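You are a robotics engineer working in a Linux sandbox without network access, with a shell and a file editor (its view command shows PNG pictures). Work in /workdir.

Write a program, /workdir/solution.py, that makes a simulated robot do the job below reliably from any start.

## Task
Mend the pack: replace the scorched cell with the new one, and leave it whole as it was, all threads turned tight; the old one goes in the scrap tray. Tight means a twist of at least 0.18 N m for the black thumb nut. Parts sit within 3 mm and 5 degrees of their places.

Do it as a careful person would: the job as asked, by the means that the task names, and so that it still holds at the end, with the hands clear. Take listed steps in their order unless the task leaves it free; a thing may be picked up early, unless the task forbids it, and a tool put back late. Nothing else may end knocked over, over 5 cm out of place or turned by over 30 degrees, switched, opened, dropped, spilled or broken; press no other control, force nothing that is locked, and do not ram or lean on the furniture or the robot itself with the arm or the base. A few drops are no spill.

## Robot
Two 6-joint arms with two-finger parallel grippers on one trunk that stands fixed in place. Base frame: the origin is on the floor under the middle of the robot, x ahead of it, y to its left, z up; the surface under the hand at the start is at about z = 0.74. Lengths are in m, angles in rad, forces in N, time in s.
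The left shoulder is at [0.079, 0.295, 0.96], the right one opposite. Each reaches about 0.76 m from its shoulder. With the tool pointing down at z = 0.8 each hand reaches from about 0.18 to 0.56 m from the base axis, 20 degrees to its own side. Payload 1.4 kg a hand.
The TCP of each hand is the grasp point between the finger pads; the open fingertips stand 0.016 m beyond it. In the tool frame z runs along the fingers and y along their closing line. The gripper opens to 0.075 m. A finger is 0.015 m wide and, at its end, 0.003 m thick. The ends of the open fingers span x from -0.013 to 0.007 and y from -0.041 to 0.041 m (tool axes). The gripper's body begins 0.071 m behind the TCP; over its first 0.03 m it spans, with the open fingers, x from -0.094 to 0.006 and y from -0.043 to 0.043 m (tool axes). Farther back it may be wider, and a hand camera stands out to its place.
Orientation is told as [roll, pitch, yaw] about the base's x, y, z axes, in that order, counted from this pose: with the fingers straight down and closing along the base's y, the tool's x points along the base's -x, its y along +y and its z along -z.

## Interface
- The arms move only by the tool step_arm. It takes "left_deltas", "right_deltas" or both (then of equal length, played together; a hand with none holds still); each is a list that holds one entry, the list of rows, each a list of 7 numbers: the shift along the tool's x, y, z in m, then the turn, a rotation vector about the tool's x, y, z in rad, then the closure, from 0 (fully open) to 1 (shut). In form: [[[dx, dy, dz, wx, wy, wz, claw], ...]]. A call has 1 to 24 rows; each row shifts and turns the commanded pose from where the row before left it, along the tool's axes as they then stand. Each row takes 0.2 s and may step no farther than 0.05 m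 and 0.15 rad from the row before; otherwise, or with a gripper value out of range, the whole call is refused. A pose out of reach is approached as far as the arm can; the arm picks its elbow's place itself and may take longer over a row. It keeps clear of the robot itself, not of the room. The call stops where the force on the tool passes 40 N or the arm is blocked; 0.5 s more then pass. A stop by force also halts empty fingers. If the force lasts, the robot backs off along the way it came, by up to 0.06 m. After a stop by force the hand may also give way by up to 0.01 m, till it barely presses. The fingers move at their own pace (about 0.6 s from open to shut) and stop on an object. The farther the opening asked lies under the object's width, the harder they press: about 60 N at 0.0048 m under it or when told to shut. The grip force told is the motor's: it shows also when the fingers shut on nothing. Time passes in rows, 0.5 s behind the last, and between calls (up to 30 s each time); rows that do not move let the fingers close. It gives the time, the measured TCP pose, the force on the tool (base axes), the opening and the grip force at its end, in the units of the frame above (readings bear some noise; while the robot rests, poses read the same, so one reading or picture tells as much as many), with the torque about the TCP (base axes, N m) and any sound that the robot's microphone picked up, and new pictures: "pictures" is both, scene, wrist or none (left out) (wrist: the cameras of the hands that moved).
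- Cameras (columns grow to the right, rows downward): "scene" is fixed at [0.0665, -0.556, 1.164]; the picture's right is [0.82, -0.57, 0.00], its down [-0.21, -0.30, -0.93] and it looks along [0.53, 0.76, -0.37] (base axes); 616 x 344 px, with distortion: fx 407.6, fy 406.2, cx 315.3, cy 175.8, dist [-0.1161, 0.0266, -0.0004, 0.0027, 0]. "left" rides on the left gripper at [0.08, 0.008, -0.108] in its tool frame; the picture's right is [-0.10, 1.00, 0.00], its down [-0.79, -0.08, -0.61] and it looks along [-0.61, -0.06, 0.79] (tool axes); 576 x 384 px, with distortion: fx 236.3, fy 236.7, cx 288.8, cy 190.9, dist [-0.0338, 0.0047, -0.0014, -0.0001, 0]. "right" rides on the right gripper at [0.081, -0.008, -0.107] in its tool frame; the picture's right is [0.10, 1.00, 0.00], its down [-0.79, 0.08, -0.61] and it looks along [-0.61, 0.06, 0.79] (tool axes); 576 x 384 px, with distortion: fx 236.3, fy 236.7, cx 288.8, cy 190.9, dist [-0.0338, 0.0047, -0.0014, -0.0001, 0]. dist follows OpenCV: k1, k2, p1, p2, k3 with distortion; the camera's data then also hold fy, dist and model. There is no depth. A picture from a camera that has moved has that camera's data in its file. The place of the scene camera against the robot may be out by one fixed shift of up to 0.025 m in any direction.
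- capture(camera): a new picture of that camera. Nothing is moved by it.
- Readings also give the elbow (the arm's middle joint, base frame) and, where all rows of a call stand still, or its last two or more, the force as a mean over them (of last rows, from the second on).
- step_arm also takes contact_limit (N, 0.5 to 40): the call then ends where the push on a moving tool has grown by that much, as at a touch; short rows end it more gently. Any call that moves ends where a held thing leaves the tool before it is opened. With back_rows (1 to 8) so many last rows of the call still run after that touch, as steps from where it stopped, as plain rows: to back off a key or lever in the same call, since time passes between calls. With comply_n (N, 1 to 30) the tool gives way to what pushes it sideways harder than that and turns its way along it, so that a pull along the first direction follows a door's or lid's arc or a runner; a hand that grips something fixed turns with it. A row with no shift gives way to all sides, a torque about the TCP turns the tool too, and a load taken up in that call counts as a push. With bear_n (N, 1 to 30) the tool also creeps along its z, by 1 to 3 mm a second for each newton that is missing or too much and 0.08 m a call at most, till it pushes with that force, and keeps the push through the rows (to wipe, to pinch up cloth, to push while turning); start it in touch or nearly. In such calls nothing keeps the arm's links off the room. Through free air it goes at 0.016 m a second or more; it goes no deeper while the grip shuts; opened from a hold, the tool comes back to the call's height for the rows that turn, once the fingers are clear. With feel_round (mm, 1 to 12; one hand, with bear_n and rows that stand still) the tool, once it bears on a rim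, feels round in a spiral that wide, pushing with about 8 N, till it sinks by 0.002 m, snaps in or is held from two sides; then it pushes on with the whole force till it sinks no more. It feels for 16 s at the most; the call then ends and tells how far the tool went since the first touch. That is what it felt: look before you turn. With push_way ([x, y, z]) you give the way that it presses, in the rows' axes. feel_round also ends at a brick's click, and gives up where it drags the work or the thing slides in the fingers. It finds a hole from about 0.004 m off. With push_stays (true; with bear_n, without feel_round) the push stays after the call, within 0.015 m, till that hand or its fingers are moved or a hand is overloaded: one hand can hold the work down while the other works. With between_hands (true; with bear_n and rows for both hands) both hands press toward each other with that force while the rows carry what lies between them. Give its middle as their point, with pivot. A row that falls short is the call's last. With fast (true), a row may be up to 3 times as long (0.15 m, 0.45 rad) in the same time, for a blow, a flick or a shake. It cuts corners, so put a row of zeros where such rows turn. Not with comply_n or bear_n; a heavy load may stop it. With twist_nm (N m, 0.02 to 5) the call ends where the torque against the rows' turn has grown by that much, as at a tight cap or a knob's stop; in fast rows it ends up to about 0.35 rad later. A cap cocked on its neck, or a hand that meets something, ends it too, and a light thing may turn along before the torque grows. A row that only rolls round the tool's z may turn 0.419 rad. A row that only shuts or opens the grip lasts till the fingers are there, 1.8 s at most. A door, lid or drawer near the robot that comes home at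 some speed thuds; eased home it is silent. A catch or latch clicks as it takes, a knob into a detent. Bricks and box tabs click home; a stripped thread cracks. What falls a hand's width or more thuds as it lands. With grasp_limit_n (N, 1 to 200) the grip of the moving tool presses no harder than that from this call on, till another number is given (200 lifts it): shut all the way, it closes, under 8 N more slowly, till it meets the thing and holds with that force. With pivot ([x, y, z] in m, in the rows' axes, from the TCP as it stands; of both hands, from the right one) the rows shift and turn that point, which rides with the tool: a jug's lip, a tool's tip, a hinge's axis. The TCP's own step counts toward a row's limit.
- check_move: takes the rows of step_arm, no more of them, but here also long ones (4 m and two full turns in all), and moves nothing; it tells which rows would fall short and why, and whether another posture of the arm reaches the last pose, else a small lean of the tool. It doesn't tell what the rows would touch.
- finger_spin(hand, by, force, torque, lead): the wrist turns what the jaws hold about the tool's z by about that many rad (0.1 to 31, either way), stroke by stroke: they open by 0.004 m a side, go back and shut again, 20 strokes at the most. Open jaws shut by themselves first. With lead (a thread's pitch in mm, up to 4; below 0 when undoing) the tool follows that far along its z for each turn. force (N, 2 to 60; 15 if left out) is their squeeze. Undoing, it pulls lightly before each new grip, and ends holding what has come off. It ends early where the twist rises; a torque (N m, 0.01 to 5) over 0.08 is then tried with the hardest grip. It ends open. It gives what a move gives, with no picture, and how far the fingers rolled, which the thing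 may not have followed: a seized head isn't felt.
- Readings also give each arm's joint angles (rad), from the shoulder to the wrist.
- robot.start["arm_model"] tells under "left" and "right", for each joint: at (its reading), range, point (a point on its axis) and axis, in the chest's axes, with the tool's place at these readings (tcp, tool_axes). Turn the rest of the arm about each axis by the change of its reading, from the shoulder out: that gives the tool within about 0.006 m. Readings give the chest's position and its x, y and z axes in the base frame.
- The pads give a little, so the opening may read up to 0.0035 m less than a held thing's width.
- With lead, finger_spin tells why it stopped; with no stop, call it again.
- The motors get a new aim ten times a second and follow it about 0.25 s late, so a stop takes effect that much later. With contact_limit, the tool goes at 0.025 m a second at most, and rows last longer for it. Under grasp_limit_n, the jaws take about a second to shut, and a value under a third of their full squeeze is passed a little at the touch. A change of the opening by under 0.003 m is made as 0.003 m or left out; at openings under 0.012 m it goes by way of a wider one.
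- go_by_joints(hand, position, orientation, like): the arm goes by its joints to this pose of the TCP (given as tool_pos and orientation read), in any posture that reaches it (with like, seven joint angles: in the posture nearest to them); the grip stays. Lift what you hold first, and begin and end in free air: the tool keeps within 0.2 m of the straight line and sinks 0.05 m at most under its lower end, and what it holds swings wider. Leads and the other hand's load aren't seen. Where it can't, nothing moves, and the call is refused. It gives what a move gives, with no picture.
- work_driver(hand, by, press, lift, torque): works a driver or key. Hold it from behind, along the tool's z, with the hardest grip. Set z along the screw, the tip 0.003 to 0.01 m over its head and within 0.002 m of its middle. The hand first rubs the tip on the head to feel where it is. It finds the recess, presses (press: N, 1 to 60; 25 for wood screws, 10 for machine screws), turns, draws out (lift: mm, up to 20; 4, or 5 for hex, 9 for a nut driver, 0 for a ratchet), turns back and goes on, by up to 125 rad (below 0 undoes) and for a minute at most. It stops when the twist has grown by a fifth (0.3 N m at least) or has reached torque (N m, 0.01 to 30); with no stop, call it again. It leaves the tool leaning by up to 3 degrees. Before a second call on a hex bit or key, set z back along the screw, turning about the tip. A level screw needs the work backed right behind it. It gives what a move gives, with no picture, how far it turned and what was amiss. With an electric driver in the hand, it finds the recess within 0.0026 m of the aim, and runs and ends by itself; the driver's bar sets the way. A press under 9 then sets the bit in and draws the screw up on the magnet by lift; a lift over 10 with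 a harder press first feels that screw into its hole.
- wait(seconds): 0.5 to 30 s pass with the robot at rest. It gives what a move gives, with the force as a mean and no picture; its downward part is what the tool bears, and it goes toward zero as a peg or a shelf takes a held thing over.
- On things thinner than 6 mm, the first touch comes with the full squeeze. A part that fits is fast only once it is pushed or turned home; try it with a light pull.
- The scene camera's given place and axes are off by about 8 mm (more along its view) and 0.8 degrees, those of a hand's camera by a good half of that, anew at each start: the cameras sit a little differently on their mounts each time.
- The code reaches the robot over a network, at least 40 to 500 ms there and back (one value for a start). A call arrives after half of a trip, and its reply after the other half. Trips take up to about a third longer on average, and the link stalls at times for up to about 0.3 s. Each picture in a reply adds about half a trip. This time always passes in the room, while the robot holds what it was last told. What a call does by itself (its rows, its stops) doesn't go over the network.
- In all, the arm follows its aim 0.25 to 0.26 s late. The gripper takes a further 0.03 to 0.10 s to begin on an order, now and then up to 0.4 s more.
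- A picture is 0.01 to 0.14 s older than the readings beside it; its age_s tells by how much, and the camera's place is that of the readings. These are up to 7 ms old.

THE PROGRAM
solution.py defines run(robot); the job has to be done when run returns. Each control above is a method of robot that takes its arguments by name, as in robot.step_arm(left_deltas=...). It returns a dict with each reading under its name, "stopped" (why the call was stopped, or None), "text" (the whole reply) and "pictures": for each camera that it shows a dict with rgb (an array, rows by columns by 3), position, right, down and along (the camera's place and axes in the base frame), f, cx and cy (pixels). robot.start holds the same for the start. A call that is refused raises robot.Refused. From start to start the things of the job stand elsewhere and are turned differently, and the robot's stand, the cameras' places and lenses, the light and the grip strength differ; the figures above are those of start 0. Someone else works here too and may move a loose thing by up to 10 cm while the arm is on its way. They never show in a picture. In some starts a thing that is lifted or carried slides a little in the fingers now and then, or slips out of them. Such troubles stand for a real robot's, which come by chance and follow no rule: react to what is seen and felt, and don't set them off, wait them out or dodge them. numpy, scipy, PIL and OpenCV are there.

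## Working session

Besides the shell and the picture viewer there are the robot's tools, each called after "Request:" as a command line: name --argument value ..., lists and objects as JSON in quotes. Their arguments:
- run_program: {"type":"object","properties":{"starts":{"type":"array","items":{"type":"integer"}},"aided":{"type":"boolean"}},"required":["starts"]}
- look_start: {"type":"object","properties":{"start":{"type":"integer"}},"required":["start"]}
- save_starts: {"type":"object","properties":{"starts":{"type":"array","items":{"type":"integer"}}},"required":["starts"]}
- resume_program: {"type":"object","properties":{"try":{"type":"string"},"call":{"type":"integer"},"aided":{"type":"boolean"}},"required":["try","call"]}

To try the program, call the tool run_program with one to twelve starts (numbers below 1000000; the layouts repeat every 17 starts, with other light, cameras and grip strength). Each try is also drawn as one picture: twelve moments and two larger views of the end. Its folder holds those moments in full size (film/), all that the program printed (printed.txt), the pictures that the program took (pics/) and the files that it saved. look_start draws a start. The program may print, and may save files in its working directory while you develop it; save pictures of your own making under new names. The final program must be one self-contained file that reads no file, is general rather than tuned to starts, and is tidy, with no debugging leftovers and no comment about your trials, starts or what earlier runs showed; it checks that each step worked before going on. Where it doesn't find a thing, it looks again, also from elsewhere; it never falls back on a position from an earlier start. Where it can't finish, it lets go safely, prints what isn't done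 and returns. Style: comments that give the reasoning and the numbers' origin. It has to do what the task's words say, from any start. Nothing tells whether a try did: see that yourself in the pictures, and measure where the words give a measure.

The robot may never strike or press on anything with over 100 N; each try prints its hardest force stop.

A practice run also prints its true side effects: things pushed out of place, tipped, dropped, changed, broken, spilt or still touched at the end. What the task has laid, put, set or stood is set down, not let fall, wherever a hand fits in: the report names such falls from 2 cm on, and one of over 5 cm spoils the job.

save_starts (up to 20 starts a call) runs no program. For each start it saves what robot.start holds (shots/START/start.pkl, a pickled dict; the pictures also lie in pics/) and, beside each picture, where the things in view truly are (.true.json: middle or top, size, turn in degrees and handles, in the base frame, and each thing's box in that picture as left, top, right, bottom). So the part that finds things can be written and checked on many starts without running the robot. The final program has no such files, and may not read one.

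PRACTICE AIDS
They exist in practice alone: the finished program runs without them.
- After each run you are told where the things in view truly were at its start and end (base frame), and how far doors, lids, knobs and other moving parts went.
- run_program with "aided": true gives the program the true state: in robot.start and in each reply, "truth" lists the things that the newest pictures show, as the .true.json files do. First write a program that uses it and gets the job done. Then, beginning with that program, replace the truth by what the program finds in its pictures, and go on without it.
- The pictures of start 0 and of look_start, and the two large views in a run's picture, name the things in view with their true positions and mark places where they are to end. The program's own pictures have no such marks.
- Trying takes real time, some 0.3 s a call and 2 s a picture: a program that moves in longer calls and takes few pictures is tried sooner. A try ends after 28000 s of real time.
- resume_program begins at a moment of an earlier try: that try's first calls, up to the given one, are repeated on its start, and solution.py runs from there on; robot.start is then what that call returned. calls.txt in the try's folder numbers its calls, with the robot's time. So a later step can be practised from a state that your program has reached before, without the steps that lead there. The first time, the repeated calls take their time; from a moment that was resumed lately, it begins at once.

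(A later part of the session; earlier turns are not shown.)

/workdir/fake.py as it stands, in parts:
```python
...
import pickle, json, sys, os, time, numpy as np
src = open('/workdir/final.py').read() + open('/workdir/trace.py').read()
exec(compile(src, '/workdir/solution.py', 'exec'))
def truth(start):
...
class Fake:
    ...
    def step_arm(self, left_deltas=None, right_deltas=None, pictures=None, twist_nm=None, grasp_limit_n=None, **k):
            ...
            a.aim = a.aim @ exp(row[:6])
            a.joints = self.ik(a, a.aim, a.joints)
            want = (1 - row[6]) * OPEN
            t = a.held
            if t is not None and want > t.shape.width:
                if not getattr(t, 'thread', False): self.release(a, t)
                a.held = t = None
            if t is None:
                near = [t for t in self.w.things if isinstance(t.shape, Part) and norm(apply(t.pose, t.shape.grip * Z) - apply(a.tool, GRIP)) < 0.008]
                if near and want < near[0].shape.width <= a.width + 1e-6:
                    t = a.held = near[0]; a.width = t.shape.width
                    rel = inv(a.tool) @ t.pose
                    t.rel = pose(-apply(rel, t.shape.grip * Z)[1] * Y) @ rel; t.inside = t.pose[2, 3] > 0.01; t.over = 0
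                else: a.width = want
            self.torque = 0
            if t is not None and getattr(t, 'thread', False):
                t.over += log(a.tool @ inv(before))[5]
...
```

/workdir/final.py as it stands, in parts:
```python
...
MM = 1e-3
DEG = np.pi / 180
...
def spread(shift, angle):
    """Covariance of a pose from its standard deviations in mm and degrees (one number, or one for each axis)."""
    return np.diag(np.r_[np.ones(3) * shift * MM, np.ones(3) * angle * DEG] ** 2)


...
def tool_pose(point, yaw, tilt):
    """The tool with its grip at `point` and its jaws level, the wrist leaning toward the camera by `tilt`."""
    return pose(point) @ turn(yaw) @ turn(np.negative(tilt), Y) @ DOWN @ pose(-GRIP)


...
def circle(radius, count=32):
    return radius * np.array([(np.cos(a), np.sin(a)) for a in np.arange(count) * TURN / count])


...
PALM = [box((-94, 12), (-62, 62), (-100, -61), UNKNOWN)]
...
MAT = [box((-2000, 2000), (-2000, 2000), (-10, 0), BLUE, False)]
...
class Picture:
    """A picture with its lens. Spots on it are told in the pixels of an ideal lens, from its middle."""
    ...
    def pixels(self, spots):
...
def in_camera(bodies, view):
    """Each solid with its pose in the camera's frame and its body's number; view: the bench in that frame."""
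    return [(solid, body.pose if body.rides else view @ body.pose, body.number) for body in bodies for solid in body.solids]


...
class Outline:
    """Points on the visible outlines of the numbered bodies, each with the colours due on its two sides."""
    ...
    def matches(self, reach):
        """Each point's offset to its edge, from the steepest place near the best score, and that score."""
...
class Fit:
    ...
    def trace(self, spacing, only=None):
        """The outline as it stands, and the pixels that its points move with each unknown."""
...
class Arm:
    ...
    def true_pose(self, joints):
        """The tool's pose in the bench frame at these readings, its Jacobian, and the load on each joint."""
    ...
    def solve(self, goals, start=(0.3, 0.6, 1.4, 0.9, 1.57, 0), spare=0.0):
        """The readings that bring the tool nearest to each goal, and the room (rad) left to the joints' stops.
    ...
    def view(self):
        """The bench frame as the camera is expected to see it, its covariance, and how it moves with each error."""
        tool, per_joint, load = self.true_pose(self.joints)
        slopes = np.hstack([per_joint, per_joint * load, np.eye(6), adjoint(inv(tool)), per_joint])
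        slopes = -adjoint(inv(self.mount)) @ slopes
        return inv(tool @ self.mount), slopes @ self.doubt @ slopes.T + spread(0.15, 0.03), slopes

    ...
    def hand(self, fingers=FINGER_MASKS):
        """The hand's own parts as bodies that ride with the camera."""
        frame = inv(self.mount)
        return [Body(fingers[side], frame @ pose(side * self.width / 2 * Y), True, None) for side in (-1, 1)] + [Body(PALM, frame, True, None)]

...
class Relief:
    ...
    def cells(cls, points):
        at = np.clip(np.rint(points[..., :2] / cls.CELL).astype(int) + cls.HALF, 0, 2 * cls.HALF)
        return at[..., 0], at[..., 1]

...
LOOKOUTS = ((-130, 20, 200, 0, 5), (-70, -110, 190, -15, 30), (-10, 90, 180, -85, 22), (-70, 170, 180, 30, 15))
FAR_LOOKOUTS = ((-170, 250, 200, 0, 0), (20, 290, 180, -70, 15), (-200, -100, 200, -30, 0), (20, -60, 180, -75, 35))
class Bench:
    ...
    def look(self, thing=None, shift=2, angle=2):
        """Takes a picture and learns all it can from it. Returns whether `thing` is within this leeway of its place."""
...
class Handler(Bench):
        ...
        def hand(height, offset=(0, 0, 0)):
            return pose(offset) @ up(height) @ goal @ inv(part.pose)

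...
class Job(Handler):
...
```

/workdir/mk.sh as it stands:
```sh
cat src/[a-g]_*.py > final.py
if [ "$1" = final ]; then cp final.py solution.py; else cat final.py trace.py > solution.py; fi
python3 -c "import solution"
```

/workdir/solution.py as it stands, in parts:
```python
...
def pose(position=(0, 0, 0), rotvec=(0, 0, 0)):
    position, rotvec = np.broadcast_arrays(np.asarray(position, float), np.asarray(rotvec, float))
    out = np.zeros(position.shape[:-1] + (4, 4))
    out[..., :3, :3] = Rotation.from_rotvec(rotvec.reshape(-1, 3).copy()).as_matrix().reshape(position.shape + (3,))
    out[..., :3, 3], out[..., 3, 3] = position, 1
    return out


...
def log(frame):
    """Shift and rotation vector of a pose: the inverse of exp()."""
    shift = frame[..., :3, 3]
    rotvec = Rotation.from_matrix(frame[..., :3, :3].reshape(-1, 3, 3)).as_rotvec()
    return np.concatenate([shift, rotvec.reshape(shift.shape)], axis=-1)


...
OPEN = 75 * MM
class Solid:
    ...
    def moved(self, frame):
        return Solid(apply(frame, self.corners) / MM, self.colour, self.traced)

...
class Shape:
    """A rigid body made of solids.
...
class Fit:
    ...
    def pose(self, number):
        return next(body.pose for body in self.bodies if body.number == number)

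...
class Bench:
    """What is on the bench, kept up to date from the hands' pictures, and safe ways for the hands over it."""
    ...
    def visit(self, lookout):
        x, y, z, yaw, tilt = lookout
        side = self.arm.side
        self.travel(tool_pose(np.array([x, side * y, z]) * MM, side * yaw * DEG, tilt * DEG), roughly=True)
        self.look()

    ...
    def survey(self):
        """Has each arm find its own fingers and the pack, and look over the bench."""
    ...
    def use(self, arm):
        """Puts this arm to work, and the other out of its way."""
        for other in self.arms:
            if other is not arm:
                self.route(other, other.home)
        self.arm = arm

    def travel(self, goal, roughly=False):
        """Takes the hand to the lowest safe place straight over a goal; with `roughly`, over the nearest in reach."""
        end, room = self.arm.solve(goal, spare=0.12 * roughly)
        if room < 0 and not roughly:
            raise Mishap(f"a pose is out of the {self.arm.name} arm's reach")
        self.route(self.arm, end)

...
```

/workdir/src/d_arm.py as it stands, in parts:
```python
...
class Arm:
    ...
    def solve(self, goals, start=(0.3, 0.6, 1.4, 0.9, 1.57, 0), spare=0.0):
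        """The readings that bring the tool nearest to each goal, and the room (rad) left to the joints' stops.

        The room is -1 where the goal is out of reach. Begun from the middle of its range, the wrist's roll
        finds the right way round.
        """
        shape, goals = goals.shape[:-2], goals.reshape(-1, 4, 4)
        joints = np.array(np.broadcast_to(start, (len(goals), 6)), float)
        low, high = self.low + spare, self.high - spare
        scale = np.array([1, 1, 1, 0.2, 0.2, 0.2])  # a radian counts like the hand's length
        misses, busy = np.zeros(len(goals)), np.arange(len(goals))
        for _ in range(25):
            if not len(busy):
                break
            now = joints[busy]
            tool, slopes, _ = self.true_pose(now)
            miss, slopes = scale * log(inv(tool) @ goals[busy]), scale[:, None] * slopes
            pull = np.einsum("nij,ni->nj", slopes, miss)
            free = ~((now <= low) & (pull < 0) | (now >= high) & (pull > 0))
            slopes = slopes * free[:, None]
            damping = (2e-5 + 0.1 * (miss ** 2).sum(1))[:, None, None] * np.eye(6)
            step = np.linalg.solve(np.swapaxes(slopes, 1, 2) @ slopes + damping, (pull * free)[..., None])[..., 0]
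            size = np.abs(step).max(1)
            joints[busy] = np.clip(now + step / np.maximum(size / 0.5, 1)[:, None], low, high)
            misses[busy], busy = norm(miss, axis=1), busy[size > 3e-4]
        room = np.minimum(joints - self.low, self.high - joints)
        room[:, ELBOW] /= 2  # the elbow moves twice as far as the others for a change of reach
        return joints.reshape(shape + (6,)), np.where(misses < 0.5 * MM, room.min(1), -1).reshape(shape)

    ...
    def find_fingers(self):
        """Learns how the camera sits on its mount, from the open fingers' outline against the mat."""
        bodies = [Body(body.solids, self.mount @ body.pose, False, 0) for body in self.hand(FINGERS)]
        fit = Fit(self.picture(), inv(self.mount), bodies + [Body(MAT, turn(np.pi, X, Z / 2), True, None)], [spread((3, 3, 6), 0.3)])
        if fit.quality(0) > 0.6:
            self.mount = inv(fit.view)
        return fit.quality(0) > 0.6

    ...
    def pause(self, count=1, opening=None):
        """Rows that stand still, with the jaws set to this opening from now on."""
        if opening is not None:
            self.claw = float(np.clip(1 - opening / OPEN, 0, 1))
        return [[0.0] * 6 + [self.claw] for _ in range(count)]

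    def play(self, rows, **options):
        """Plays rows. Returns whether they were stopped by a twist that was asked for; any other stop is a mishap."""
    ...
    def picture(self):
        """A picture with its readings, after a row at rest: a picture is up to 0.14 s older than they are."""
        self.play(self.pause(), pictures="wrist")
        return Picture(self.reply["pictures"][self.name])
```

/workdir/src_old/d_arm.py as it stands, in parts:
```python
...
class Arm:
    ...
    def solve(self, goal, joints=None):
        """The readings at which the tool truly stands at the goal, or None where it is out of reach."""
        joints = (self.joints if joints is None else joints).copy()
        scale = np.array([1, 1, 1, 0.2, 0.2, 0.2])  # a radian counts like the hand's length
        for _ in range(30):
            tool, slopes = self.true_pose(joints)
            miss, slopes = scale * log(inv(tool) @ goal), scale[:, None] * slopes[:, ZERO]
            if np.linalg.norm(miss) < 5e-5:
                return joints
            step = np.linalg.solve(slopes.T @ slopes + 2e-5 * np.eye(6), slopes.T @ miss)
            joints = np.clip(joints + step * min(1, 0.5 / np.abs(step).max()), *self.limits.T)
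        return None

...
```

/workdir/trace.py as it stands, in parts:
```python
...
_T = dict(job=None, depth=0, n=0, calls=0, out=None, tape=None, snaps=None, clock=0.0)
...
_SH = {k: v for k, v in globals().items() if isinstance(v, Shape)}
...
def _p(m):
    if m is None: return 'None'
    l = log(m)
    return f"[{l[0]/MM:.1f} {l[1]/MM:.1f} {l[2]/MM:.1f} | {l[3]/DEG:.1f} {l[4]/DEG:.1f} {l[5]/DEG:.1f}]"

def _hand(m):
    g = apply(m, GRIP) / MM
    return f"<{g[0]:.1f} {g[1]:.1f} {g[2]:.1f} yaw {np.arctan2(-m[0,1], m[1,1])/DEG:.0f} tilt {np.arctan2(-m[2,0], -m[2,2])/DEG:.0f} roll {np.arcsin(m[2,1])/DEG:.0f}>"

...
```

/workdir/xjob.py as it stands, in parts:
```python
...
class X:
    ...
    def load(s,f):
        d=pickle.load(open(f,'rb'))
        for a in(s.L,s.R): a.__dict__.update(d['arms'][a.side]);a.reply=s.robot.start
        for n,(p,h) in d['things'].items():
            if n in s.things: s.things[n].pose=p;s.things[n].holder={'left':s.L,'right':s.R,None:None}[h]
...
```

View /workdir/v/a.png

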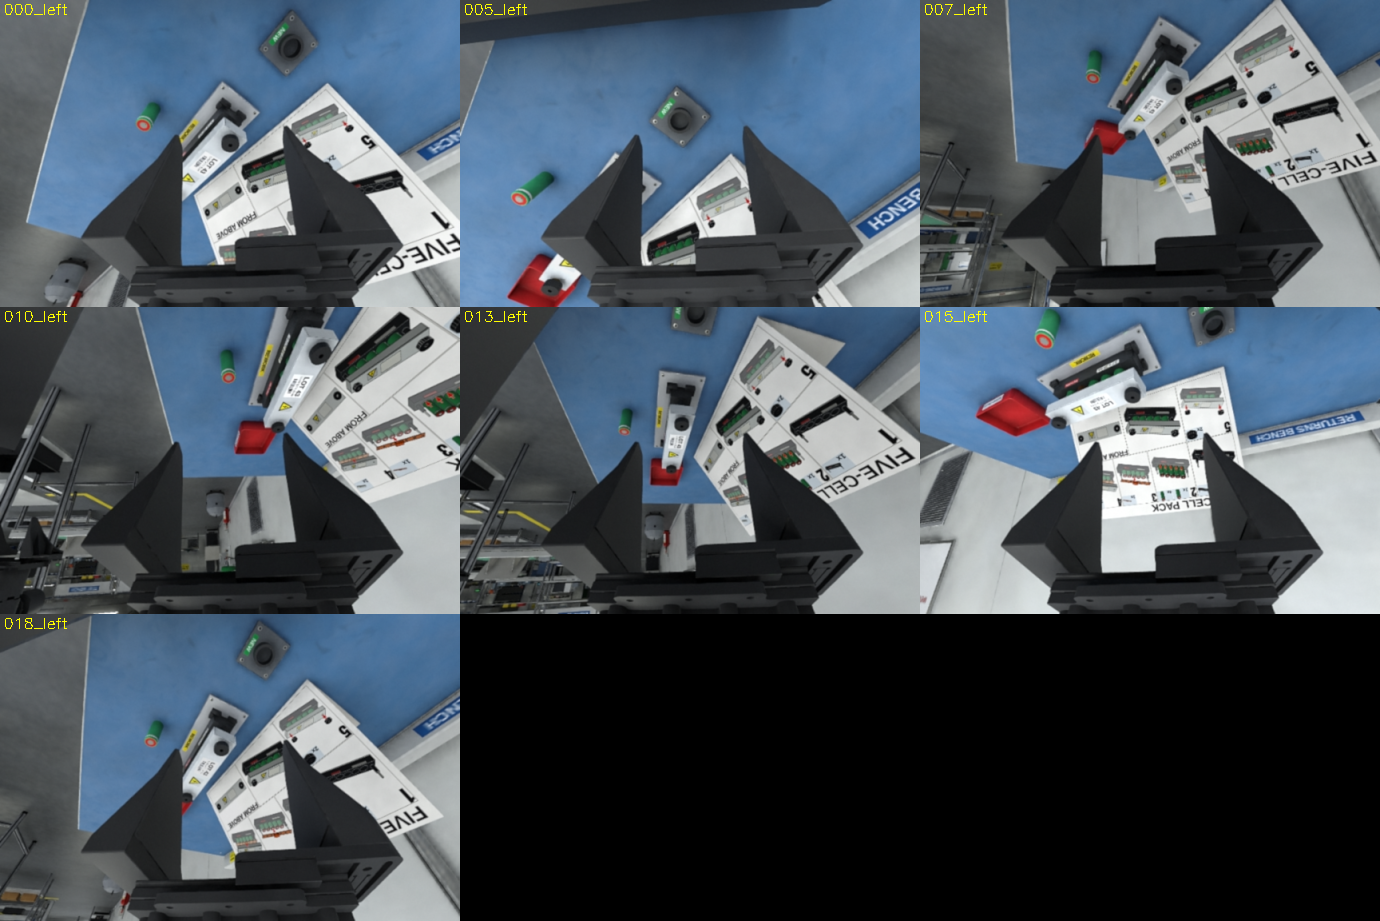

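```bash
cd /workdir && sed -i 's/near = \[t for t in self.w.things if isinstance(t.shape, Part) and norm(apply(t.pose, t.shape.grip \* Z) - apply(a.tool, GRIP)) < 0.008\]/near = sorted([t for t in self.w.things if isinstance(t.shape, Part) and norm(apply(t.pose, t.shape.grip * Z) - apply(a.tool, GRIP)) < 0.008], key=lambda t: -t.shape.width)/' fake.py && cat > snap.py <<'E'
"""Loads the snapshots of a run, for trying the vision offline."""
import pickle, json, sys, os, time, glob, types, numpy as np
exec(compile(open('/workdir/final.py').read() + open('/workdir/trace.py').read(), '/workdir/solution.py', 'exec'))
_T['out'] = sys.stdout
def loadall(path):
    with open(path, 'rb') as f:
        while True:
            try: yield pickle.load(f)
            except EOFError: return
def snaps(run): return list(loadall(f'{run}/snaps.pkl'))
_jobs = {}
def restore(run, s):
    if run not in _jobs:
        start = next(loadall(f'{run}/tape.pkl'))
        _jobs[run] = Job(types.SimpleNamespace(start=start))
        _jobs[run].all = list(_jobs[run].things)
    job, st = _jobs[run], s['state']
    _T['job'] = job
    job.things = [t for t in job.all if len(st['things']) == len(job.all) or t is not job.cells[1]]
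    byname = {a.name: a for a in job.arms}
    for t, d in zip(job.things, st['things']):
        vars(t).update(d); t.shape = _SH[d['shape']]; t.holder = byname.get(d['holder'])
    for a, d in zip(job.arms, st['arms']):
        vars(a).update({k: (v.copy() if isinstance(v, np.ndarray) else v) for k, v in d.items()}); a.held = None if d['held'] is None else job.things[d['held']]
    job.arm = byname[st['arm']]
    job.bare = np.unpackbits(st['bare'])[:job.bare.size].reshape(job.bare.shape).astype(bool)
    if 'picture' in s:
        pic = Picture({**s['picture'], 'rgb': cv2.imdecode(s['picture']['rgb'], 1)})
        job.arm.picture = lambda: pic
        return job, pic
    return job, None
def relook(run, s):
    job, pic = restore(run, s); a = s['args']
    r = job.look(None if a['thing'] is None else job.things[a['thing']], a['shift'], a['angle'])
    return job, pic, r
def draw(pic, view, bodies, k=2, colour=(255, 0, 255), im=None):
    if im is None: im = cv2.resize(pic.data['rgb'], None, fx=k, fy=k, interpolation=cv2.INTER_CUBIC)
    o = Outline(pic, in_camera([b._replace(number=0) if b.number is None and b.solids is not MAT and b.solids is not PALM else b for b in bodies], view), 2.5)
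    if len(o.spots):
        off, sc = o.matches(2)
        for (u, v), ok in zip(pic.pixels(o.spots), (sc > 0.2) & (abs(off) < 1)):
            cv2.circle(im, (int(round((u + .5) * k - .5)), int(round((v + .5) * k - .5))), 1 if k > 1 else 0, (0, 255, 0) if ok else colour, -1)
    return im
def save(name, ims, cols=2):
    ims = list(ims); ims += [np.zeros_like(ims[0])] * (-len(ims) % cols)
    cv2.imwrite(f'/workdir/v/{name}.png', np.vstack([np.hstack(ims[i:i + cols]) for i in range(0, len(ims), cols)])[..., ::-1])
def label(im, text):
    cv2.putText(im, str(text), (4, 14), 0, 0.5, (255, 255, 0), 1); return im
E
cat > t12.py <<'E'
from snap import *
from snap import _hand,_p,_T
run='runs/018_start1'; S=snaps(run)
job,pic=restore(run,S[11]); arm=job.arm
print(arm.name, arm.low, arm.high)
for lo in LOOKOUTS+FAR_LOOKOUTS:
    x,y,z,yaw,tilt=lo
    g=tool_pose(np.array([x,-y,z])*MM,-yaw*DEG,tilt*DEG)
    q,room=arm.solve(g,spare=.12)
    q2,_=arm.solve(g,q,spare=.12)
    print(_hand(g),_hand(arm.true_pose(q)[0]),_hand(arm.true_pose(q2)[0]),np.round(q,2).tolist(),room)
E
python3 t12.py
```

```text
right [-2.6 -1.5  0.4 -1.5  0.  -2.1] [3.  2.1 3.1 1.5 3.1 2.1]
<-130.0 -20.0 200.0 yaw -0 tilt 5 roll 0> <-135.6 -26.4 192.3 yaw -0 tilt 8 roll 4> <-135.6 -26.4 192.3 yaw -0 tilt 8 roll 4> [0.86, 0.88, 0.7, 1.42, 1.63, 0.82] -1.0
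<-70.0 110.0 190.0 yaw 15 tilt 30 roll 0> <-141.6 0.2 52.8 yaw 19 tilt 13 roll -15> <-95.9 69.9 213.4 yaw 17 tilt 36 roll 4> [1.01, 1.27, 0.52, 1.33, 1.91, 0.62] -1.0
<-10.0 -90.0 180.0 yaw 85 tilt 22 roll 0> <-12.5 -91.4 178.7 yaw 85 tilt 23 roll -1> <-12.5 -91.4 178.7 yaw 85 tilt 23 roll -1> [0.6, 1.01, 0.52, 1.35, 1.28, -0.88] -1.0
<-70.0 -170.0 180.0 yaw -30 tilt 15 roll 0> <-70.0 -170.0 180.0 yaw -30 tilt 15 roll 0> <-70.0 -170.0 180.0 yaw -30 tilt 15 roll -0> [0.57, 0.61, 1.21, 1.2, 1.8, 1.04] 0.3364344419304779
<-170.0 -250.0 200.0 yaw -0 tilt -0 roll 0> <-170.0 -250.0 200.0 yaw 0 tilt 0 roll 0> <-170.0 -250.0 200.0 yaw 0 tilt -0 roll -0> [0.45, 0.3, 1.61, 1.24, 1.57, 0.41] 0.2922355851596967
<20.0 -290.0 180.0 yaw 70 tilt 15 roll 0> <20.0 -290.0 180.0 yaw 70 tilt 15 roll -0> <20.0 -290.0 180.0 yaw 70 tilt 15 roll -0> [0.24, 0.81, 0.88, 1.32, 1.36, -1.0] 0.21718009565728336
<-200.0 100.0 200.0 yaw 30 tilt -0 roll 0> <-218.3 67.0 181.5 yaw 29 tilt 12 roll 8> <-218.3 67.0 181.5 yaw 29 tilt 12 roll 8> [1.1, 1.0, 0.52, 1.37, 1.56, 0.56] -1.0
<20.0 60.0 180.0 yaw 75 tilt 35 roll 0> <-77.5 -25.6 32.7 yaw 72 tilt 15 roll 13> <-14.0 30.6 204.5 yaw 74 tilt 40 roll -3> [0.75, 1.31, 0.52, 1.2, 1.26, -0.49] -1.0
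```

```bash
cd /workdir && python3 - <<'E'
import re
p='src/d_arm.py'; s=open(p).read()
s=s.replace("damping = (2e-5 + 0.1 * (miss ** 2).sum(1))[:, None, None] * np.eye(6)","damping = (2e-5 + 0.15 * norm(miss, axis=1))[:, None, None] * np.eye(6)  # keeps it from swinging about a far goal")
s=s.replace("for _ in range(25):\n            if not len(busy)","for _ in range(30):\n            if not len(busy)")
open(p,'w').write(s)
E
sh mk.sh; cat >> t12.py <<'E'
rng=np.random.default_rng(0)
q=rng.uniform([-.3,-.2,.5,.2,1.2,-2],[1.2,1.3,2.4,1.5,2,2],(4000,6))
g=arm.true_pose(q)[0]; ok=g[:,2,2]<-.45
t=time.time(); q2,room=arm.solve(g[ok]); print(time.time()-t, ok.sum(), (room>0).mean(), np.percentile(norm(log(inv(arm.true_pose(q2)[0])@g[ok])[:,:3],axis=1),[50,99,100])*1e6)
print(q[ok][room<0][:5].round(2).tolist())
E
python3 t12.py
cat > only_survey.py <<'E'

def _survey(self):
    pack = Shape([solid.moved(thing.pose) for thing in self.things if thing.seated for solid in thing.shape.solids])
    tr = {t['name']: t for t in self.arms[0].robot.start['truth']}
    b = tr.get('pack cover') or tr['five-cell pack base']
    true = pose(b['centre'][:2] + [0.74], np.radians(b['yaw'] + 90) * Z)
    for arm in self.arms:
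        self.use(arm)
        def near_robot(y, z, yaw, tilt):
            self.travel(inv(arm.bench) @ tool_pose((0.26, arm.side * y, z), arm.side * yaw * DEG, tilt * DEG), roughly=True)
        arm.play(arm.pause(1, OPEN))
        for y in (0.28, 0.15):
            near_robot(y, 0.91, 0, -15); arm.find_fingers()
        for y, yaw, tilt in ((0.14, -10, 25), (0.08, -35, 25), (0.25, -30, 20), (0.14, 25, 25), (0.1, 0, 10), (0.0, 10, 20)):
            near_robot(y, 1.02, yaw, tilt); arm.picture()
        arm.bench = true
        for lookout in LOOKOUTS + FAR_LOOKOUTS:
            self.visit(lookout)
Bench.survey = _survey
def _mend(self):
    self.survey()
Job.mend = _mend
E
sh mk.sh; cat only_survey.py >> solution.py
```

```text
right [-2.6 -1.5  0.4 -1.5  0.  -2.1] [3.  2.1 3.1 1.5 3.1 2.1]
<-130.0 -20.0 200.0 yaw -0 tilt 5 roll 0> <-135.6 -26.4 192.3 yaw -0 tilt 8 roll 4> <-135.6 -26.4 192.3 yaw -0 tilt 8 roll 4> [0.86, 0.88, 0.7, 1.42, 1.63, 0.82] -1.0
<-70.0 110.0 190.0 yaw 15 tilt 30 roll 0> <-82.1 89.9 180.7 yaw 17 tilt 38 roll 5> <-82.1 89.9 180.7 yaw 17 tilt 38 roll 5> [1.01, 1.05, 0.52, 0.99, 1.9, 0.6] -1.0
<-10.0 -90.0 180.0 yaw 85 tilt 22 roll 0> <-12.5 -91.4 178.7 yaw 85 tilt 23 roll -1> <-12.5 -91.4 178.7 yaw 85 tilt 23 roll -1> [0.6, 1.01, 0.52, 1.35, 1.28, -0.88] -1.0
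<-70.0 -170.0 180.0 yaw -30 tilt 15 roll 0> <-70.0 -170.0 180.0 yaw -30 tilt 15 roll -0> <-70.0 -170.0 180.0 yaw -30 tilt 15 roll 0> [0.57, 0.61, 1.21, 1.2, 1.8, 1.04] 0.3364354556619671
<-170.0 -250.0 200.0 yaw -0 tilt -0 roll 0> <-170.0 -250.0 200.0 yaw 0 tilt -0 roll 0> <-170.0 -250.0 200.0 yaw 0 tilt -0 roll 0> [0.45, 0.3, 1.61, 1.24, 1.57, 0.41] 0.2922355867657016
<20.0 -290.0 180.0 yaw 70 tilt 15 roll 0> <20.0 -290.0 180.0 yaw 70 tilt 15 roll -0> <20.0 -290.0 180.0 yaw 70 tilt 15 roll -0> [0.24, 0.81, 0.88, 1.32, 1.36, -1.0] 0.217180539855643
<-200.0 100.0 200.0 yaw 30 tilt -0 roll 0> <-218.3 67.0 181.5 yaw 29 tilt 12 roll 8> <-218.3 67.0 181.5 yaw 29 tilt 12 roll 8> [1.1, 1.0, 0.52, 1.37, 1.56, 0.56] -1.0
<20.0 60.0 180.0 yaw 75 tilt 35 roll 0> <4.1 47.0 172.9 yaw 73 tilt 42 roll -4> <4.1 47.0 172.9 yaw 73 tilt 42 roll -4> [0.75, 1.09, 0.52, 0.86, 1.26, -0.48] -1.0
0.1733708381652832 3189 1.0 [0.  0.4 0.6]
[]
```

```bash
cd /workdir && sed -i 's/^        arm.bench = true$/        arm.bench = true; arm.doubt[FRAME, FRAME] = spread(3, 0.5)/' only_survey.py && sh mk.sh && cat only_survey.py >> solution.py
```

```text
(no output)
```

Request:
run_program --starts '[24,17,38,56,33,45,76,2,95,116]' --aided true

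```text
start 24: the program ran to its end; ended at 110 s after 70 calls; force stops 0; side effects: none; picture: runs/019_start24/film.png
truly, at the start (base frame, m): green cell middle [0.41, 0.141, 0.784], turned -45.0 degrees; green cell middle [0.431, 0.12, 0.784], turned -45.0 degrees; new cell middle [0.368, 0.017, 0.772], turned -15.0 degrees; green cell middle [0.495, 0.057, 0.784], turned -45.0 degrees; pack cover middle [0.453, 0.099, 0.824], turned -45.0 degrees; black thumb nut middle [0.391, 0.161, 0.844], turned -45.0 degrees; black thumb nut middle [0.514, 0.037, 0.844], turned -45.0 degrees; scrap top [0.643, -0.092, 0.744], turned -45.0 degrees; five-cell pack base middle [0.453, 0.099, 0.797], turned -45.0 degrees; leaflet middle [0.563, 0.259, 0.873], turned -47.0 degrees; scrap tray middle [0.643, -0.092, 0.757], turned -45.0 degrees
truly, at the end (base frame, m): new cell middle [0.368, 0.017, 0.772], turned -15.0 degrees; pack cover middle [0.453, 0.099, 0.824], turned -45.0 degrees; black thumb nut middle [0.391, 0.161, 0.844], turned -45.0 degrees; black thumb nut middle [0.514, 0.037, 0.844], turned -45.0 degrees; scrap top [0.643, -0.092, 0.744], turned -45.0 degrees
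The pack is mended.

start 17: the program ran to its end; ended at 109 s after 70 calls; force stops 0; side effects: none; picture: runs/019_start17/film.png
truly, at the start (base frame, m): green cell middle [0.54, 0.16, 0.784], turned -90.0 degrees; green cell middle [0.54, 0.13, 0.784], turned -90.0 degrees; green cell middle [0.54, 0.1, 0.784], turned -90.0 degrees; green cell middle [0.54, 0.04, 0.784], turned -90.0 degrees; pack cover middle [0.54, 0.1, 0.824], turned -90.0 degrees; black thumb nut middle [0.54, 0.187, 0.844], turned -90.0 degrees; black thumb nut middle [0.54, 0.013, 0.844], turned -90.0 degrees; scorched cell middle [0.54, 0.07, 0.784], turned -90.0 degrees; scrap top [0.54, -0.17, 0.744], turned -90.0 degrees; scrap tray middle [0.54, -0.17, 0.757], turned -90.0 degrees; five-cell pack base middle [0.54, 0.1, 0.797], turned -90.0 degrees
truly, at the end (base frame, m): green cell middle [0.54, 0.16, 0.784], turned -90.0 degrees; green cell middle [0.54, 0.13, 0.784], turned -90.0 degrees; green cell middle [0.54, 0.1, 0.784], turned -90.0 degrees; new cell middle [0.616, 0.311, 0.772], turned -177.0 degrees; green cell middle [0.54, 0.04, 0.784], turned -90.0 degrees; pack cover middle [0.54, 0.1, 0.824], turned -90.0 degrees; black thumb nut middle [0.54, 0.187, 0.844], turned -90.0 degrees; black thumb nut middle [0.54, 0.013, 0.844], turned -90.0 degrees; scorched cell middle [0.54, 0.07, 0.784], turned -90.0 degrees; scrap top [0.54, -0.17, 0.744], turned -90.0 degrees
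The pack is mended.

start 38: the program ran to its end; ended at 114 s after 70 calls; force stops 0; side effects: none; picture: runs/019_start38/film.png
truly, at the start (base frame, m): green cell middle [0.49, 0.11, 0.784], turned -90.0 degrees; green cell middle [0.49, 0.08, 0.784], turned -90.0 degrees; green cell middle [0.49, 0.05, 0.784], turned -90.0 degrees; new cell middle [0.395, 0.258, 0.772], turned -83.0 degrees; green cell middle [0.49, -0.01, 0.784], turned -90.0 degrees; pack cover middle [0.49, 0.05, 0.824], turned -90.0 degrees; black thumb nut middle [0.49, 0.137, 0.844], turned -90.0 degrees; black thumb nut middle [0.49, -0.037, 0.844], turned -90.0 degrees; scorched cell middle [0.49, 0.02, 0.784], turned -90.0 degrees; scrap top [0.49, -0.22, 0.744], turned -90.0 degrees; scrap tray middle [0.49, -0.22, 0.757], turned -90.0 degrees; five-cell pack base middle [0.49, 0.05, 0.797], turned -90.0 degrees
truly, at the end (base frame, m): green cell middle [0.49, 0.11, 0.784], turned -90.0 degrees; green cell middle [0.49, 0.08, 0.784], turned -90.0 degrees; green cell middle [0.49, 0.05, 0.784], turned -90.0 degrees; new cell middle [0.395, 0.258, 0.772], turned -83.0 degrees; green cell middle [0.49, -0.01, 0.784], turned -90.0 degrees; pack cover middle [0.49, 0.05, 0.824], turned -90.0 degrees; black thumb nut middle [0.49, 0.137, 0.844], turned -90.0 degrees; black thumb nut middle [0.49, -0.037, 0.844], turned -90.0 degrees; scorched cell middle [0.49, 0.02, 0.784], turned -90.0 degrees; scrap top [0.49, -0.22, 0.744], turned -90.0 degrees; scrap tray middle [0.49, -0.22, 0.757], turned -90.0 degrees
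The pack is mended.

start 56: the program ran to its end; ended at 108 s after 70 calls; force stops 0; side effects: none; picture: runs/019_start56/film.png
truly, at the start (base frame, m): green cell middle [0.54, 0.26, 0.784], turned -90.0 degrees; green cell middle [0.54, 0.23, 0.784], turned -90.0 degrees; green cell middle [0.54, 0.2, 0.784], turned -90.0 degrees; new cell middle [0.635, 0.29, 0.753], turned -89.0 degrees; green cell middle [0.54, 0.14, 0.784], turned -90.0 degrees; pack cover middle [0.54, 0.2, 0.824], turned -90.0 degrees; black thumb nut middle [0.54, 0.287, 0.844], turned -90.0 degrees; black thumb nut middle [0.54, 0.113, 0.844], turned -90.0 degrees; scorched cell middle [0.54, 0.17, 0.784], turned -90.0 degrees; scrap top [0.54, -0.07, 0.744], turned -90.0 degrees; five-cell pack base middle [0.54, 0.2, 0.797], turned -90.0 degrees; scrap tray middle [0.54, -0.07, 0.757], turned -90.0 degrees
truly, at the end (base frame, m): green cell middle [0.54, 0.26, 0.784], turned -90.0 degrees; green cell middle [0.54, 0.23, 0.784], turned -90.0 degrees; green cell middle [0.54, 0.2, 0.784], turned -90.0 degrees; new cell middle [0.635, 0.29, 0.753], turned -89.0 degrees; green cell middle [0.54, 0.14, 0.784], turned -90.0 degrees; pack cover middle [0.54, 0.2, 0.824], turned -90.0 degrees; black thumb nut middle [0.54, 0.287, 0.844], turned -90.0 degrees; black thumb nut middle [0.54, 0.113, 0.844], turned -90.0 degrees; scorched cell middle [0.54, 0.17, 0.784], turned -90.0 degrees; scrap top [0.54, -0.07, 0.744], turned -90.0 degrees
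The pack is mended.

start 33: the program ran to its end; ended at 112 s after 71 calls; force stops 0; side effects: none; picture: runs/019_start33/film.png
truly, at the start (base frame, m): green cell middle [0.49, 0.31, 0.784], turned -90.0 degrees; green cell middle [0.49, 0.28, 0.784], turned -90.0 degrees; green cell middle [0.49, 0.25, 0.784], turned -90.0 degrees; new cell middle [0.421, 0.403, 0.753], turned 41.0 degrees; green cell middle [0.49, 0.19, 0.784], turned -90.0 degrees; pack cover middle [0.49, 0.25, 0.824], turned -90.0 degrees; black thumb nut middle [0.49, 0.337, 0.844], turned -90.0 degrees; black thumb nut middle [0.49, 0.163, 0.844], turned -90.0 degrees; scorched cell middle [0.49, 0.22, 0.784], turned -90.0 degrees; scrap top [0.49, -0.02, 0.744], turned -90.0 degrees; five-cell pack base middle [0.49, 0.25, 0.797], turned -90.0 degrees; scrap tray middle [0.49, -0.02, 0.757], turned -90.0 degrees; leaflet middle [0.725, 0.28, 0.873], turned -105.0 degrees
truly, at the end (base frame, m): green cell middle [0.49, 0.31, 0.784], turned -90.0 degrees; green cell middle [0.49, 0.28, 0.784], turned -90.0 degrees; green cell middle [0.49, 0.25, 0.784], turned -90.0 degrees; new cell middle [0.421, 0.403, 0.753], turned 41.0 degrees; green cell middle [0.49, 0.19, 0.784], turned -90.0 degrees; pack cover middle [0.49, 0.25, 0.824], turned -90.0 degrees; black thumb nut middle [0.49, 0.337, 0.844], turned -90.0 degrees; black thumb nut middle [0.49, 0.163, 0.844], turned -90.0 degrees; scorched cell middle [0.49, 0.22, 0.784], turned -90.0 degrees; scrap top [0.49, -0.02, 0.744], turned -90.0 degrees; five-cell pack base middle [0.49, 0.25, 0.797], turned -90.0 degrees
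The pack is mended.

start 45: the program ran to its end; ended at 104 s after 70 calls; force stops 0; side effects: none; picture: runs/019_start45/film.png
truly, at the start (base frame, m): green cell middle [0.49, 0.21, 0.784], turned -90.0 degrees; green cell middle [0.49, 0.18, 0.784], turned -90.0 degrees; green cell middle [0.49, 0.15, 0.784], turned -90.0 degrees; new cell middle [0.567, 0.35, 0.772], turned -56.0 degrees; green cell middle [0.49, 0.09, 0.784], turned -90.0 degrees; pack cover middle [0.49, 0.15, 0.824], turned -90.0 degrees; black thumb nut middle [0.49, 0.237, 0.844], turned -90.0 degrees; black thumb nut middle [0.49, 0.063, 0.844], turned -90.0 degrees; scorched cell middle [0.49, 0.12, 0.784], turned -90.0 degrees; scrap top [0.49, -0.12, 0.744], turned -90.0 degrees; five-cell pack base middle [0.49, 0.15, 0.797], turned -90.0 degrees; scrap tray middle [0.49, -0.12, 0.757], turned -90.0 degrees
truly, at the end (base frame, m): new cell middle [0.567, 0.35, 0.772], turned -56.0 degrees; pack cover middle [0.49, 0.15, 0.824], turned -90.0 degrees; black thumb nut middle [0.49, 0.063, 0.844], turned -90.0 degrees; scrap top [0.49, -0.12, 0.744], turned -90.0 degrees
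The pack is mended.

start 76: the program ran to its end; ended at 140 s after 70 calls; force stops 0; side effects: none; picture: runs/019_start76/film.png
truly, at the start (base frame, m): green cell middle [0.54, 0.16, 0.784], turned -90.0 degrees; green cell middle [0.54, 0.13, 0.784], turned -90.0 degrees; green cell middle [0.54, 0.1, 0.784], turned -90.0 degrees; new cell middle [0.446, 0.413, 0.772], turned 25.0 degrees; green cell middle [0.54, 0.04, 0.784], turned -90.0 degrees; pack cover middle [0.54, 0.1, 0.824], turned -90.0 degrees; black thumb nut middle [0.54, 0.187, 0.844], turned -90.0 degrees; black thumb nut middle [0.54, 0.013, 0.844], turned -90.0 degrees; scorched cell middle [0.54, 0.07, 0.784], turned -90.0 degrees; scrap top [0.54, -0.17, 0.744], turned -90.0 degrees; scrap tray middle [0.54, -0.17, 0.757], turned -90.0 degrees; five-cell pack base middle [0.54, 0.1, 0.797], turned -90.0 degrees
truly, at the end (base frame, m): pack cover middle [0.54, 0.1, 0.824], turned -90.0 degrees; black thumb nut middle [0.54, 0.013, 0.844], turned -90.0 degrees; scrap top [0.54, -0.17, 0.744], turned -90.0 degrees
The pack is mended.

start 2: the program ran to its end; ended at 109 s after 70 calls; force stops 0; side effects: none; picture: runs/019_start2/film.png
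truly, at the start (base frame, m): green cell middle [0.54, 0.13, 0.784], turned -90.0 degrees; green cell middle [0.54, 0.1, 0.784], turned -90.0 degrees; new cell middle [0.629, 0.187, 0.772], turned -91.0 degrees; green cell middle [0.54, 0.04, 0.784], turned -90.0 degrees; pack cover middle [0.54, 0.1, 0.824], turned -90.0 degrees; black thumb nut middle [0.54, 0.187, 0.844], turned -90.0 degrees; black thumb nut middle [0.54, 0.013, 0.844], turned -90.0 degrees; scorched cell middle [0.54, 0.07, 0.784], turned -90.0 degrees; scrap top [0.54, -0.17, 0.744], turned -90.0 degrees; scrap tray middle [0.54, -0.17, 0.757], turned -90.0 degrees; five-cell pack base middle [0.54, 0.1, 0.797], turned -90.0 degrees
truly, at the end (base frame, m): new cell middle [0.629, 0.187, 0.772], turned -91.0 degrees; pack cover middle [0.54, 0.1, 0.824], turned -90.0 degrees; black thumb nut middle [0.54, 0.187, 0.844], turned -90.0 degrees; black thumb nut middle [0.54, 0.013, 0.844], turned -90.0 degrees; scrap top [0.54, -0.17, 0.744], turned -90.0 degrees
The pack is mended.

start 95: the program ran to its end; ended at 126 s after 70 calls; force stops 0; side effects: none; picture: runs/019_start95/film.png
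truly, at the start (base frame, m): green cell middle [0.54, 0.16, 0.784], turned -90.0 degrees; green cell middle [0.54, 0.13, 0.784], turned -90.0 degrees; green cell middle [0.54, 0.1, 0.784], turned -90.0 degrees; new cell middle [0.631, 0.05, 0.772], turned 80.0 degrees; green cell middle [0.54, 0.04, 0.784], turned -90.0 degrees; pack cover middle [0.54, 0.1, 0.824], turned -90.0 degrees; black thumb nut middle [0.54, 0.187, 0.844], turned -90.0 degrees; black thumb nut middle [0.54, 0.013, 0.844], turned -90.0 degrees; scorched cell middle [0.54, 0.07, 0.784], turned -90.0 degrees; scrap top [0.54, -0.17, 0.744], turned -90.0 degrees; scrap tray middle [0.54, -0.17, 0.757], turned -90.0 degrees; five-cell pack base middle [0.54, 0.1, 0.797], turned -90.0 degrees
truly, at the end (base frame, m): green cell middle [0.54, 0.16, 0.784], turned -90.0 degrees; green cell middle [0.54, 0.13, 0.784], turned -90.0 degrees; green cell middle [0.54, 0.1, 0.784], turned -90.0 degrees; new cell middle [0.631, 0.05, 0.772], turned 80.0 degrees; green cell middle [0.54, 0.04, 0.784], turned -90.0 degrees; pack cover middle [0.54, 0.1, 0.824], turned -90.0 degrees; black thumb nut middle [0.54, 0.187, 0.844], turned -90.0 degrees; black thumb nut middle [0.54, 0.013, 0.844], turned -90.0 degrees; scorched cell middle [0.54, 0.07, 0.784], turned -90.0 degrees; scrap top [0.54, -0.17, 0.744], turned -90.0 degrees
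The pack is mended.

start 116: the program ran to its end; ended at 109 s after 70 calls; force stops 0; side effects: none; picture: runs/019_start116/film.png
truly, at the start (base frame, m): green cell middle [0.49, 0.21, 0.784], turned -90.0 degrees; green cell middle [0.49, 0.18, 0.784], turned -90.0 degrees; green cell middle [0.49, 0.15, 0.784], turned -90.0 degrees; new cell middle [0.376, 0.204, 0.772], turned 57.0 degrees; green cell middle [0.49, 0.09, 0.784], turned -90.0 degrees; pack cover middle [0.49, 0.15, 0.824], turned -90.0 degrees; black thumb nut middle [0.49, 0.237, 0.844], turned -90.0 degrees; black thumb nut middle [0.49, 0.063, 0.844], turned -90.0 degrees; scorched cell middle [0.49, 0.12, 0.784], turned -90.0 degrees; scrap top [0.49, -0.12, 0.744], turned -90.0 degrees; scrap tray middle [0.49, -0.12, 0.757], turned -90.0 degrees; five-cell pack base middle [0.49, 0.15, 0.797], turned -90.0 degrees
truly, at the end (base frame, m): new cell middle [0.376, 0.204, 0.772], turned 57.0 degrees; pack cover middle [0.49, 0.15, 0.824], turned -90.0 degrees; black thumb nut middle [0.49, 0.237, 0.844], turned -90.0 degrees; black thumb nut middle [0.49, 0.063, 0.844], turned -90.0 degrees; scrap top [0.49, -0.12, 0.744], turned -90.0 degrees
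The pack is mended.
```

```bash
cd /workdir && grep -h -A1 "fit" runs/019_start*/note.txt | grep -B1 "look#" | grep fit | awk '{split($4,a,"/"); split($5,b,"/"); q=(a[1]+b[1])/(a[2]+b[2]+0.01); if (q<0.6) print}' | cut -c1-150; grep -h -B1 "\-> \(True\|False\)" runs/019_start*/note.txt | grep fit | awk '{printf "%s ", $4}'; cat > t13.py <<'E'
from snap import *
from snap import _hand,_p,_T
_T['quiet']=True
data=[]
for run in sorted(glob.glob('runs/019_*')):
    S=snaps(run)
    for s in S:
        if s['chain'][0]=='_survey':
            name=s['state']['arm']; last=[x for x in S if x['state']['arm']==name][-1]
            job,_=restore(run,last); arm=job.arm; err,doubt,bench=arm.error,arm.doubt,arm.bench
            job,pic=restore(run,s); arm=job.arm; v0=arm.view()[0]; hand=arm.hand()
            arm.error,arm.doubt,arm.bench=err,doubt,bench
            fit=job.fit(pic,{},spread(3,.7))
            place=inv(v0)@fit.view
            print(run[5:],s['n'],name,fit.found.astype(int),fit.due,_p(place))
            data.append((run,s['n'],place,fit.found.sum(),fit.due.sum()))
pickle.dump(data,open('packs.pkl','wb'))
E
python3 t13.py | awk 'NR%5==1'
```

```text
181/202 191/201 173/184 178/184 192/200 190/198 217/227 217/228 185/192 183/190 200/207 200/207 172/183 168/187 85/209 101/210 202/214 196/213 161/187 173/186 189/202 179/201 221/244 214/244 194/223 195/226 175/193 185/193 196/203 196/203 191/220 210/219 203/211 201/210 197/204 197/204 187/194 187/193 202/211 197/211 019_start116 3 left [144  97] [190 150] [-49.0 126.1 14.3 | -2.6 -2.5 -0.1]
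019_start116 8 left [160  92] [181 138] [-55.9 118.8 1.4 | -3.6 -1.5 0.1]
019_start116 23 right [143  77] [154  94] [-49.0 142.7 -3.9 | 0.2 0.6 -2.2]
019_start17 6 left [139 105] [207 154] [-13.8 88.3 -3.7 | 0.2 0.5 -2.1]
019_start17 21 right [51 41] [72 50] [13.9 117.4 26.0 | 1.6 -3.8 0.4]
019_start2 4 left [152 110] [210 160] [-13.5 85.2 -3.8 | -1.5 0.5 -0.9]
019_start2 19 right [128  78] [142 111] [9.9 112.1 25.1 | 2.6 -2.4 -1.4]
019_start2 24 right [129  96] [160 137] [0.2 120.1 20.7 | 3.6 -2.1 -1.3]
019_start24 7 left [150  74] [208 105] [-110.8 85.8 -9.9 | -0.6 2.6 43.8]
019_start24 22 right [295 104] [378 152] [-82.5 115.3 17.4 | 0.2 -3.2 45.3]
019_start33 5 left [154 110] [208 160] [-42.1 230.9 16.7 | -1.5 -3.4 -2.0]
019_start33 20 right [74 70] [91 90] [-67.0 236.6 -26.8 | -0.8 3.4 -1.1]
019_start38 3 left [141  95] [191 145] [-69.4 63.8 -20.1 | 1.4 3.0 0.7]
019_start38 8 left [132 100] [181 142] [-67.6 70.4 -13.3 | 2.0 2.5 0.8]
019_start38 23 right [131  92] [155 113] [-43.7 60.8 15.9 | 2.5 -2.1 -2.3]
019_start45 6 left [181 107] [207 155] [-67.1 175.2 -17.4 | 5.9 3.5 -4.3]
019_start45 21 right [60 64] [68 85] [-60.4 140.8 -17.9 | -1.1 1.7 -0.7]
019_start56 4 left [265 131] [316 213] [-5.6 207.5 -1.4 | 1.6 0.4 -0.5]
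019_start56 19 right [134  68] [152 103] [-7.3 237.6 31.8 | 5.1 -0.5 -0.1]
019_start56 24 right [199  96] [227 143] [-16.5 233.0 12.3 | 5.3 1.1 -1.0]
019_start76 7 left [118  73] [167 108] [-5.2 96.5 8.4 | -4.9 -1.5 6.2]
019_start76 22 right [269 122] [325 188] [-9.0 114.1 8.2 | 3.7 0.8 -1.5]
019_start95 5 left [153  89] [169 117] [-8.3 109.3 -9.4 | -0.2 1.3 2.0]
019_start95 20 right [139  84] [152 113] [-19.6 75.6 -34.3 | -2.3 4.1 -0.7]
```

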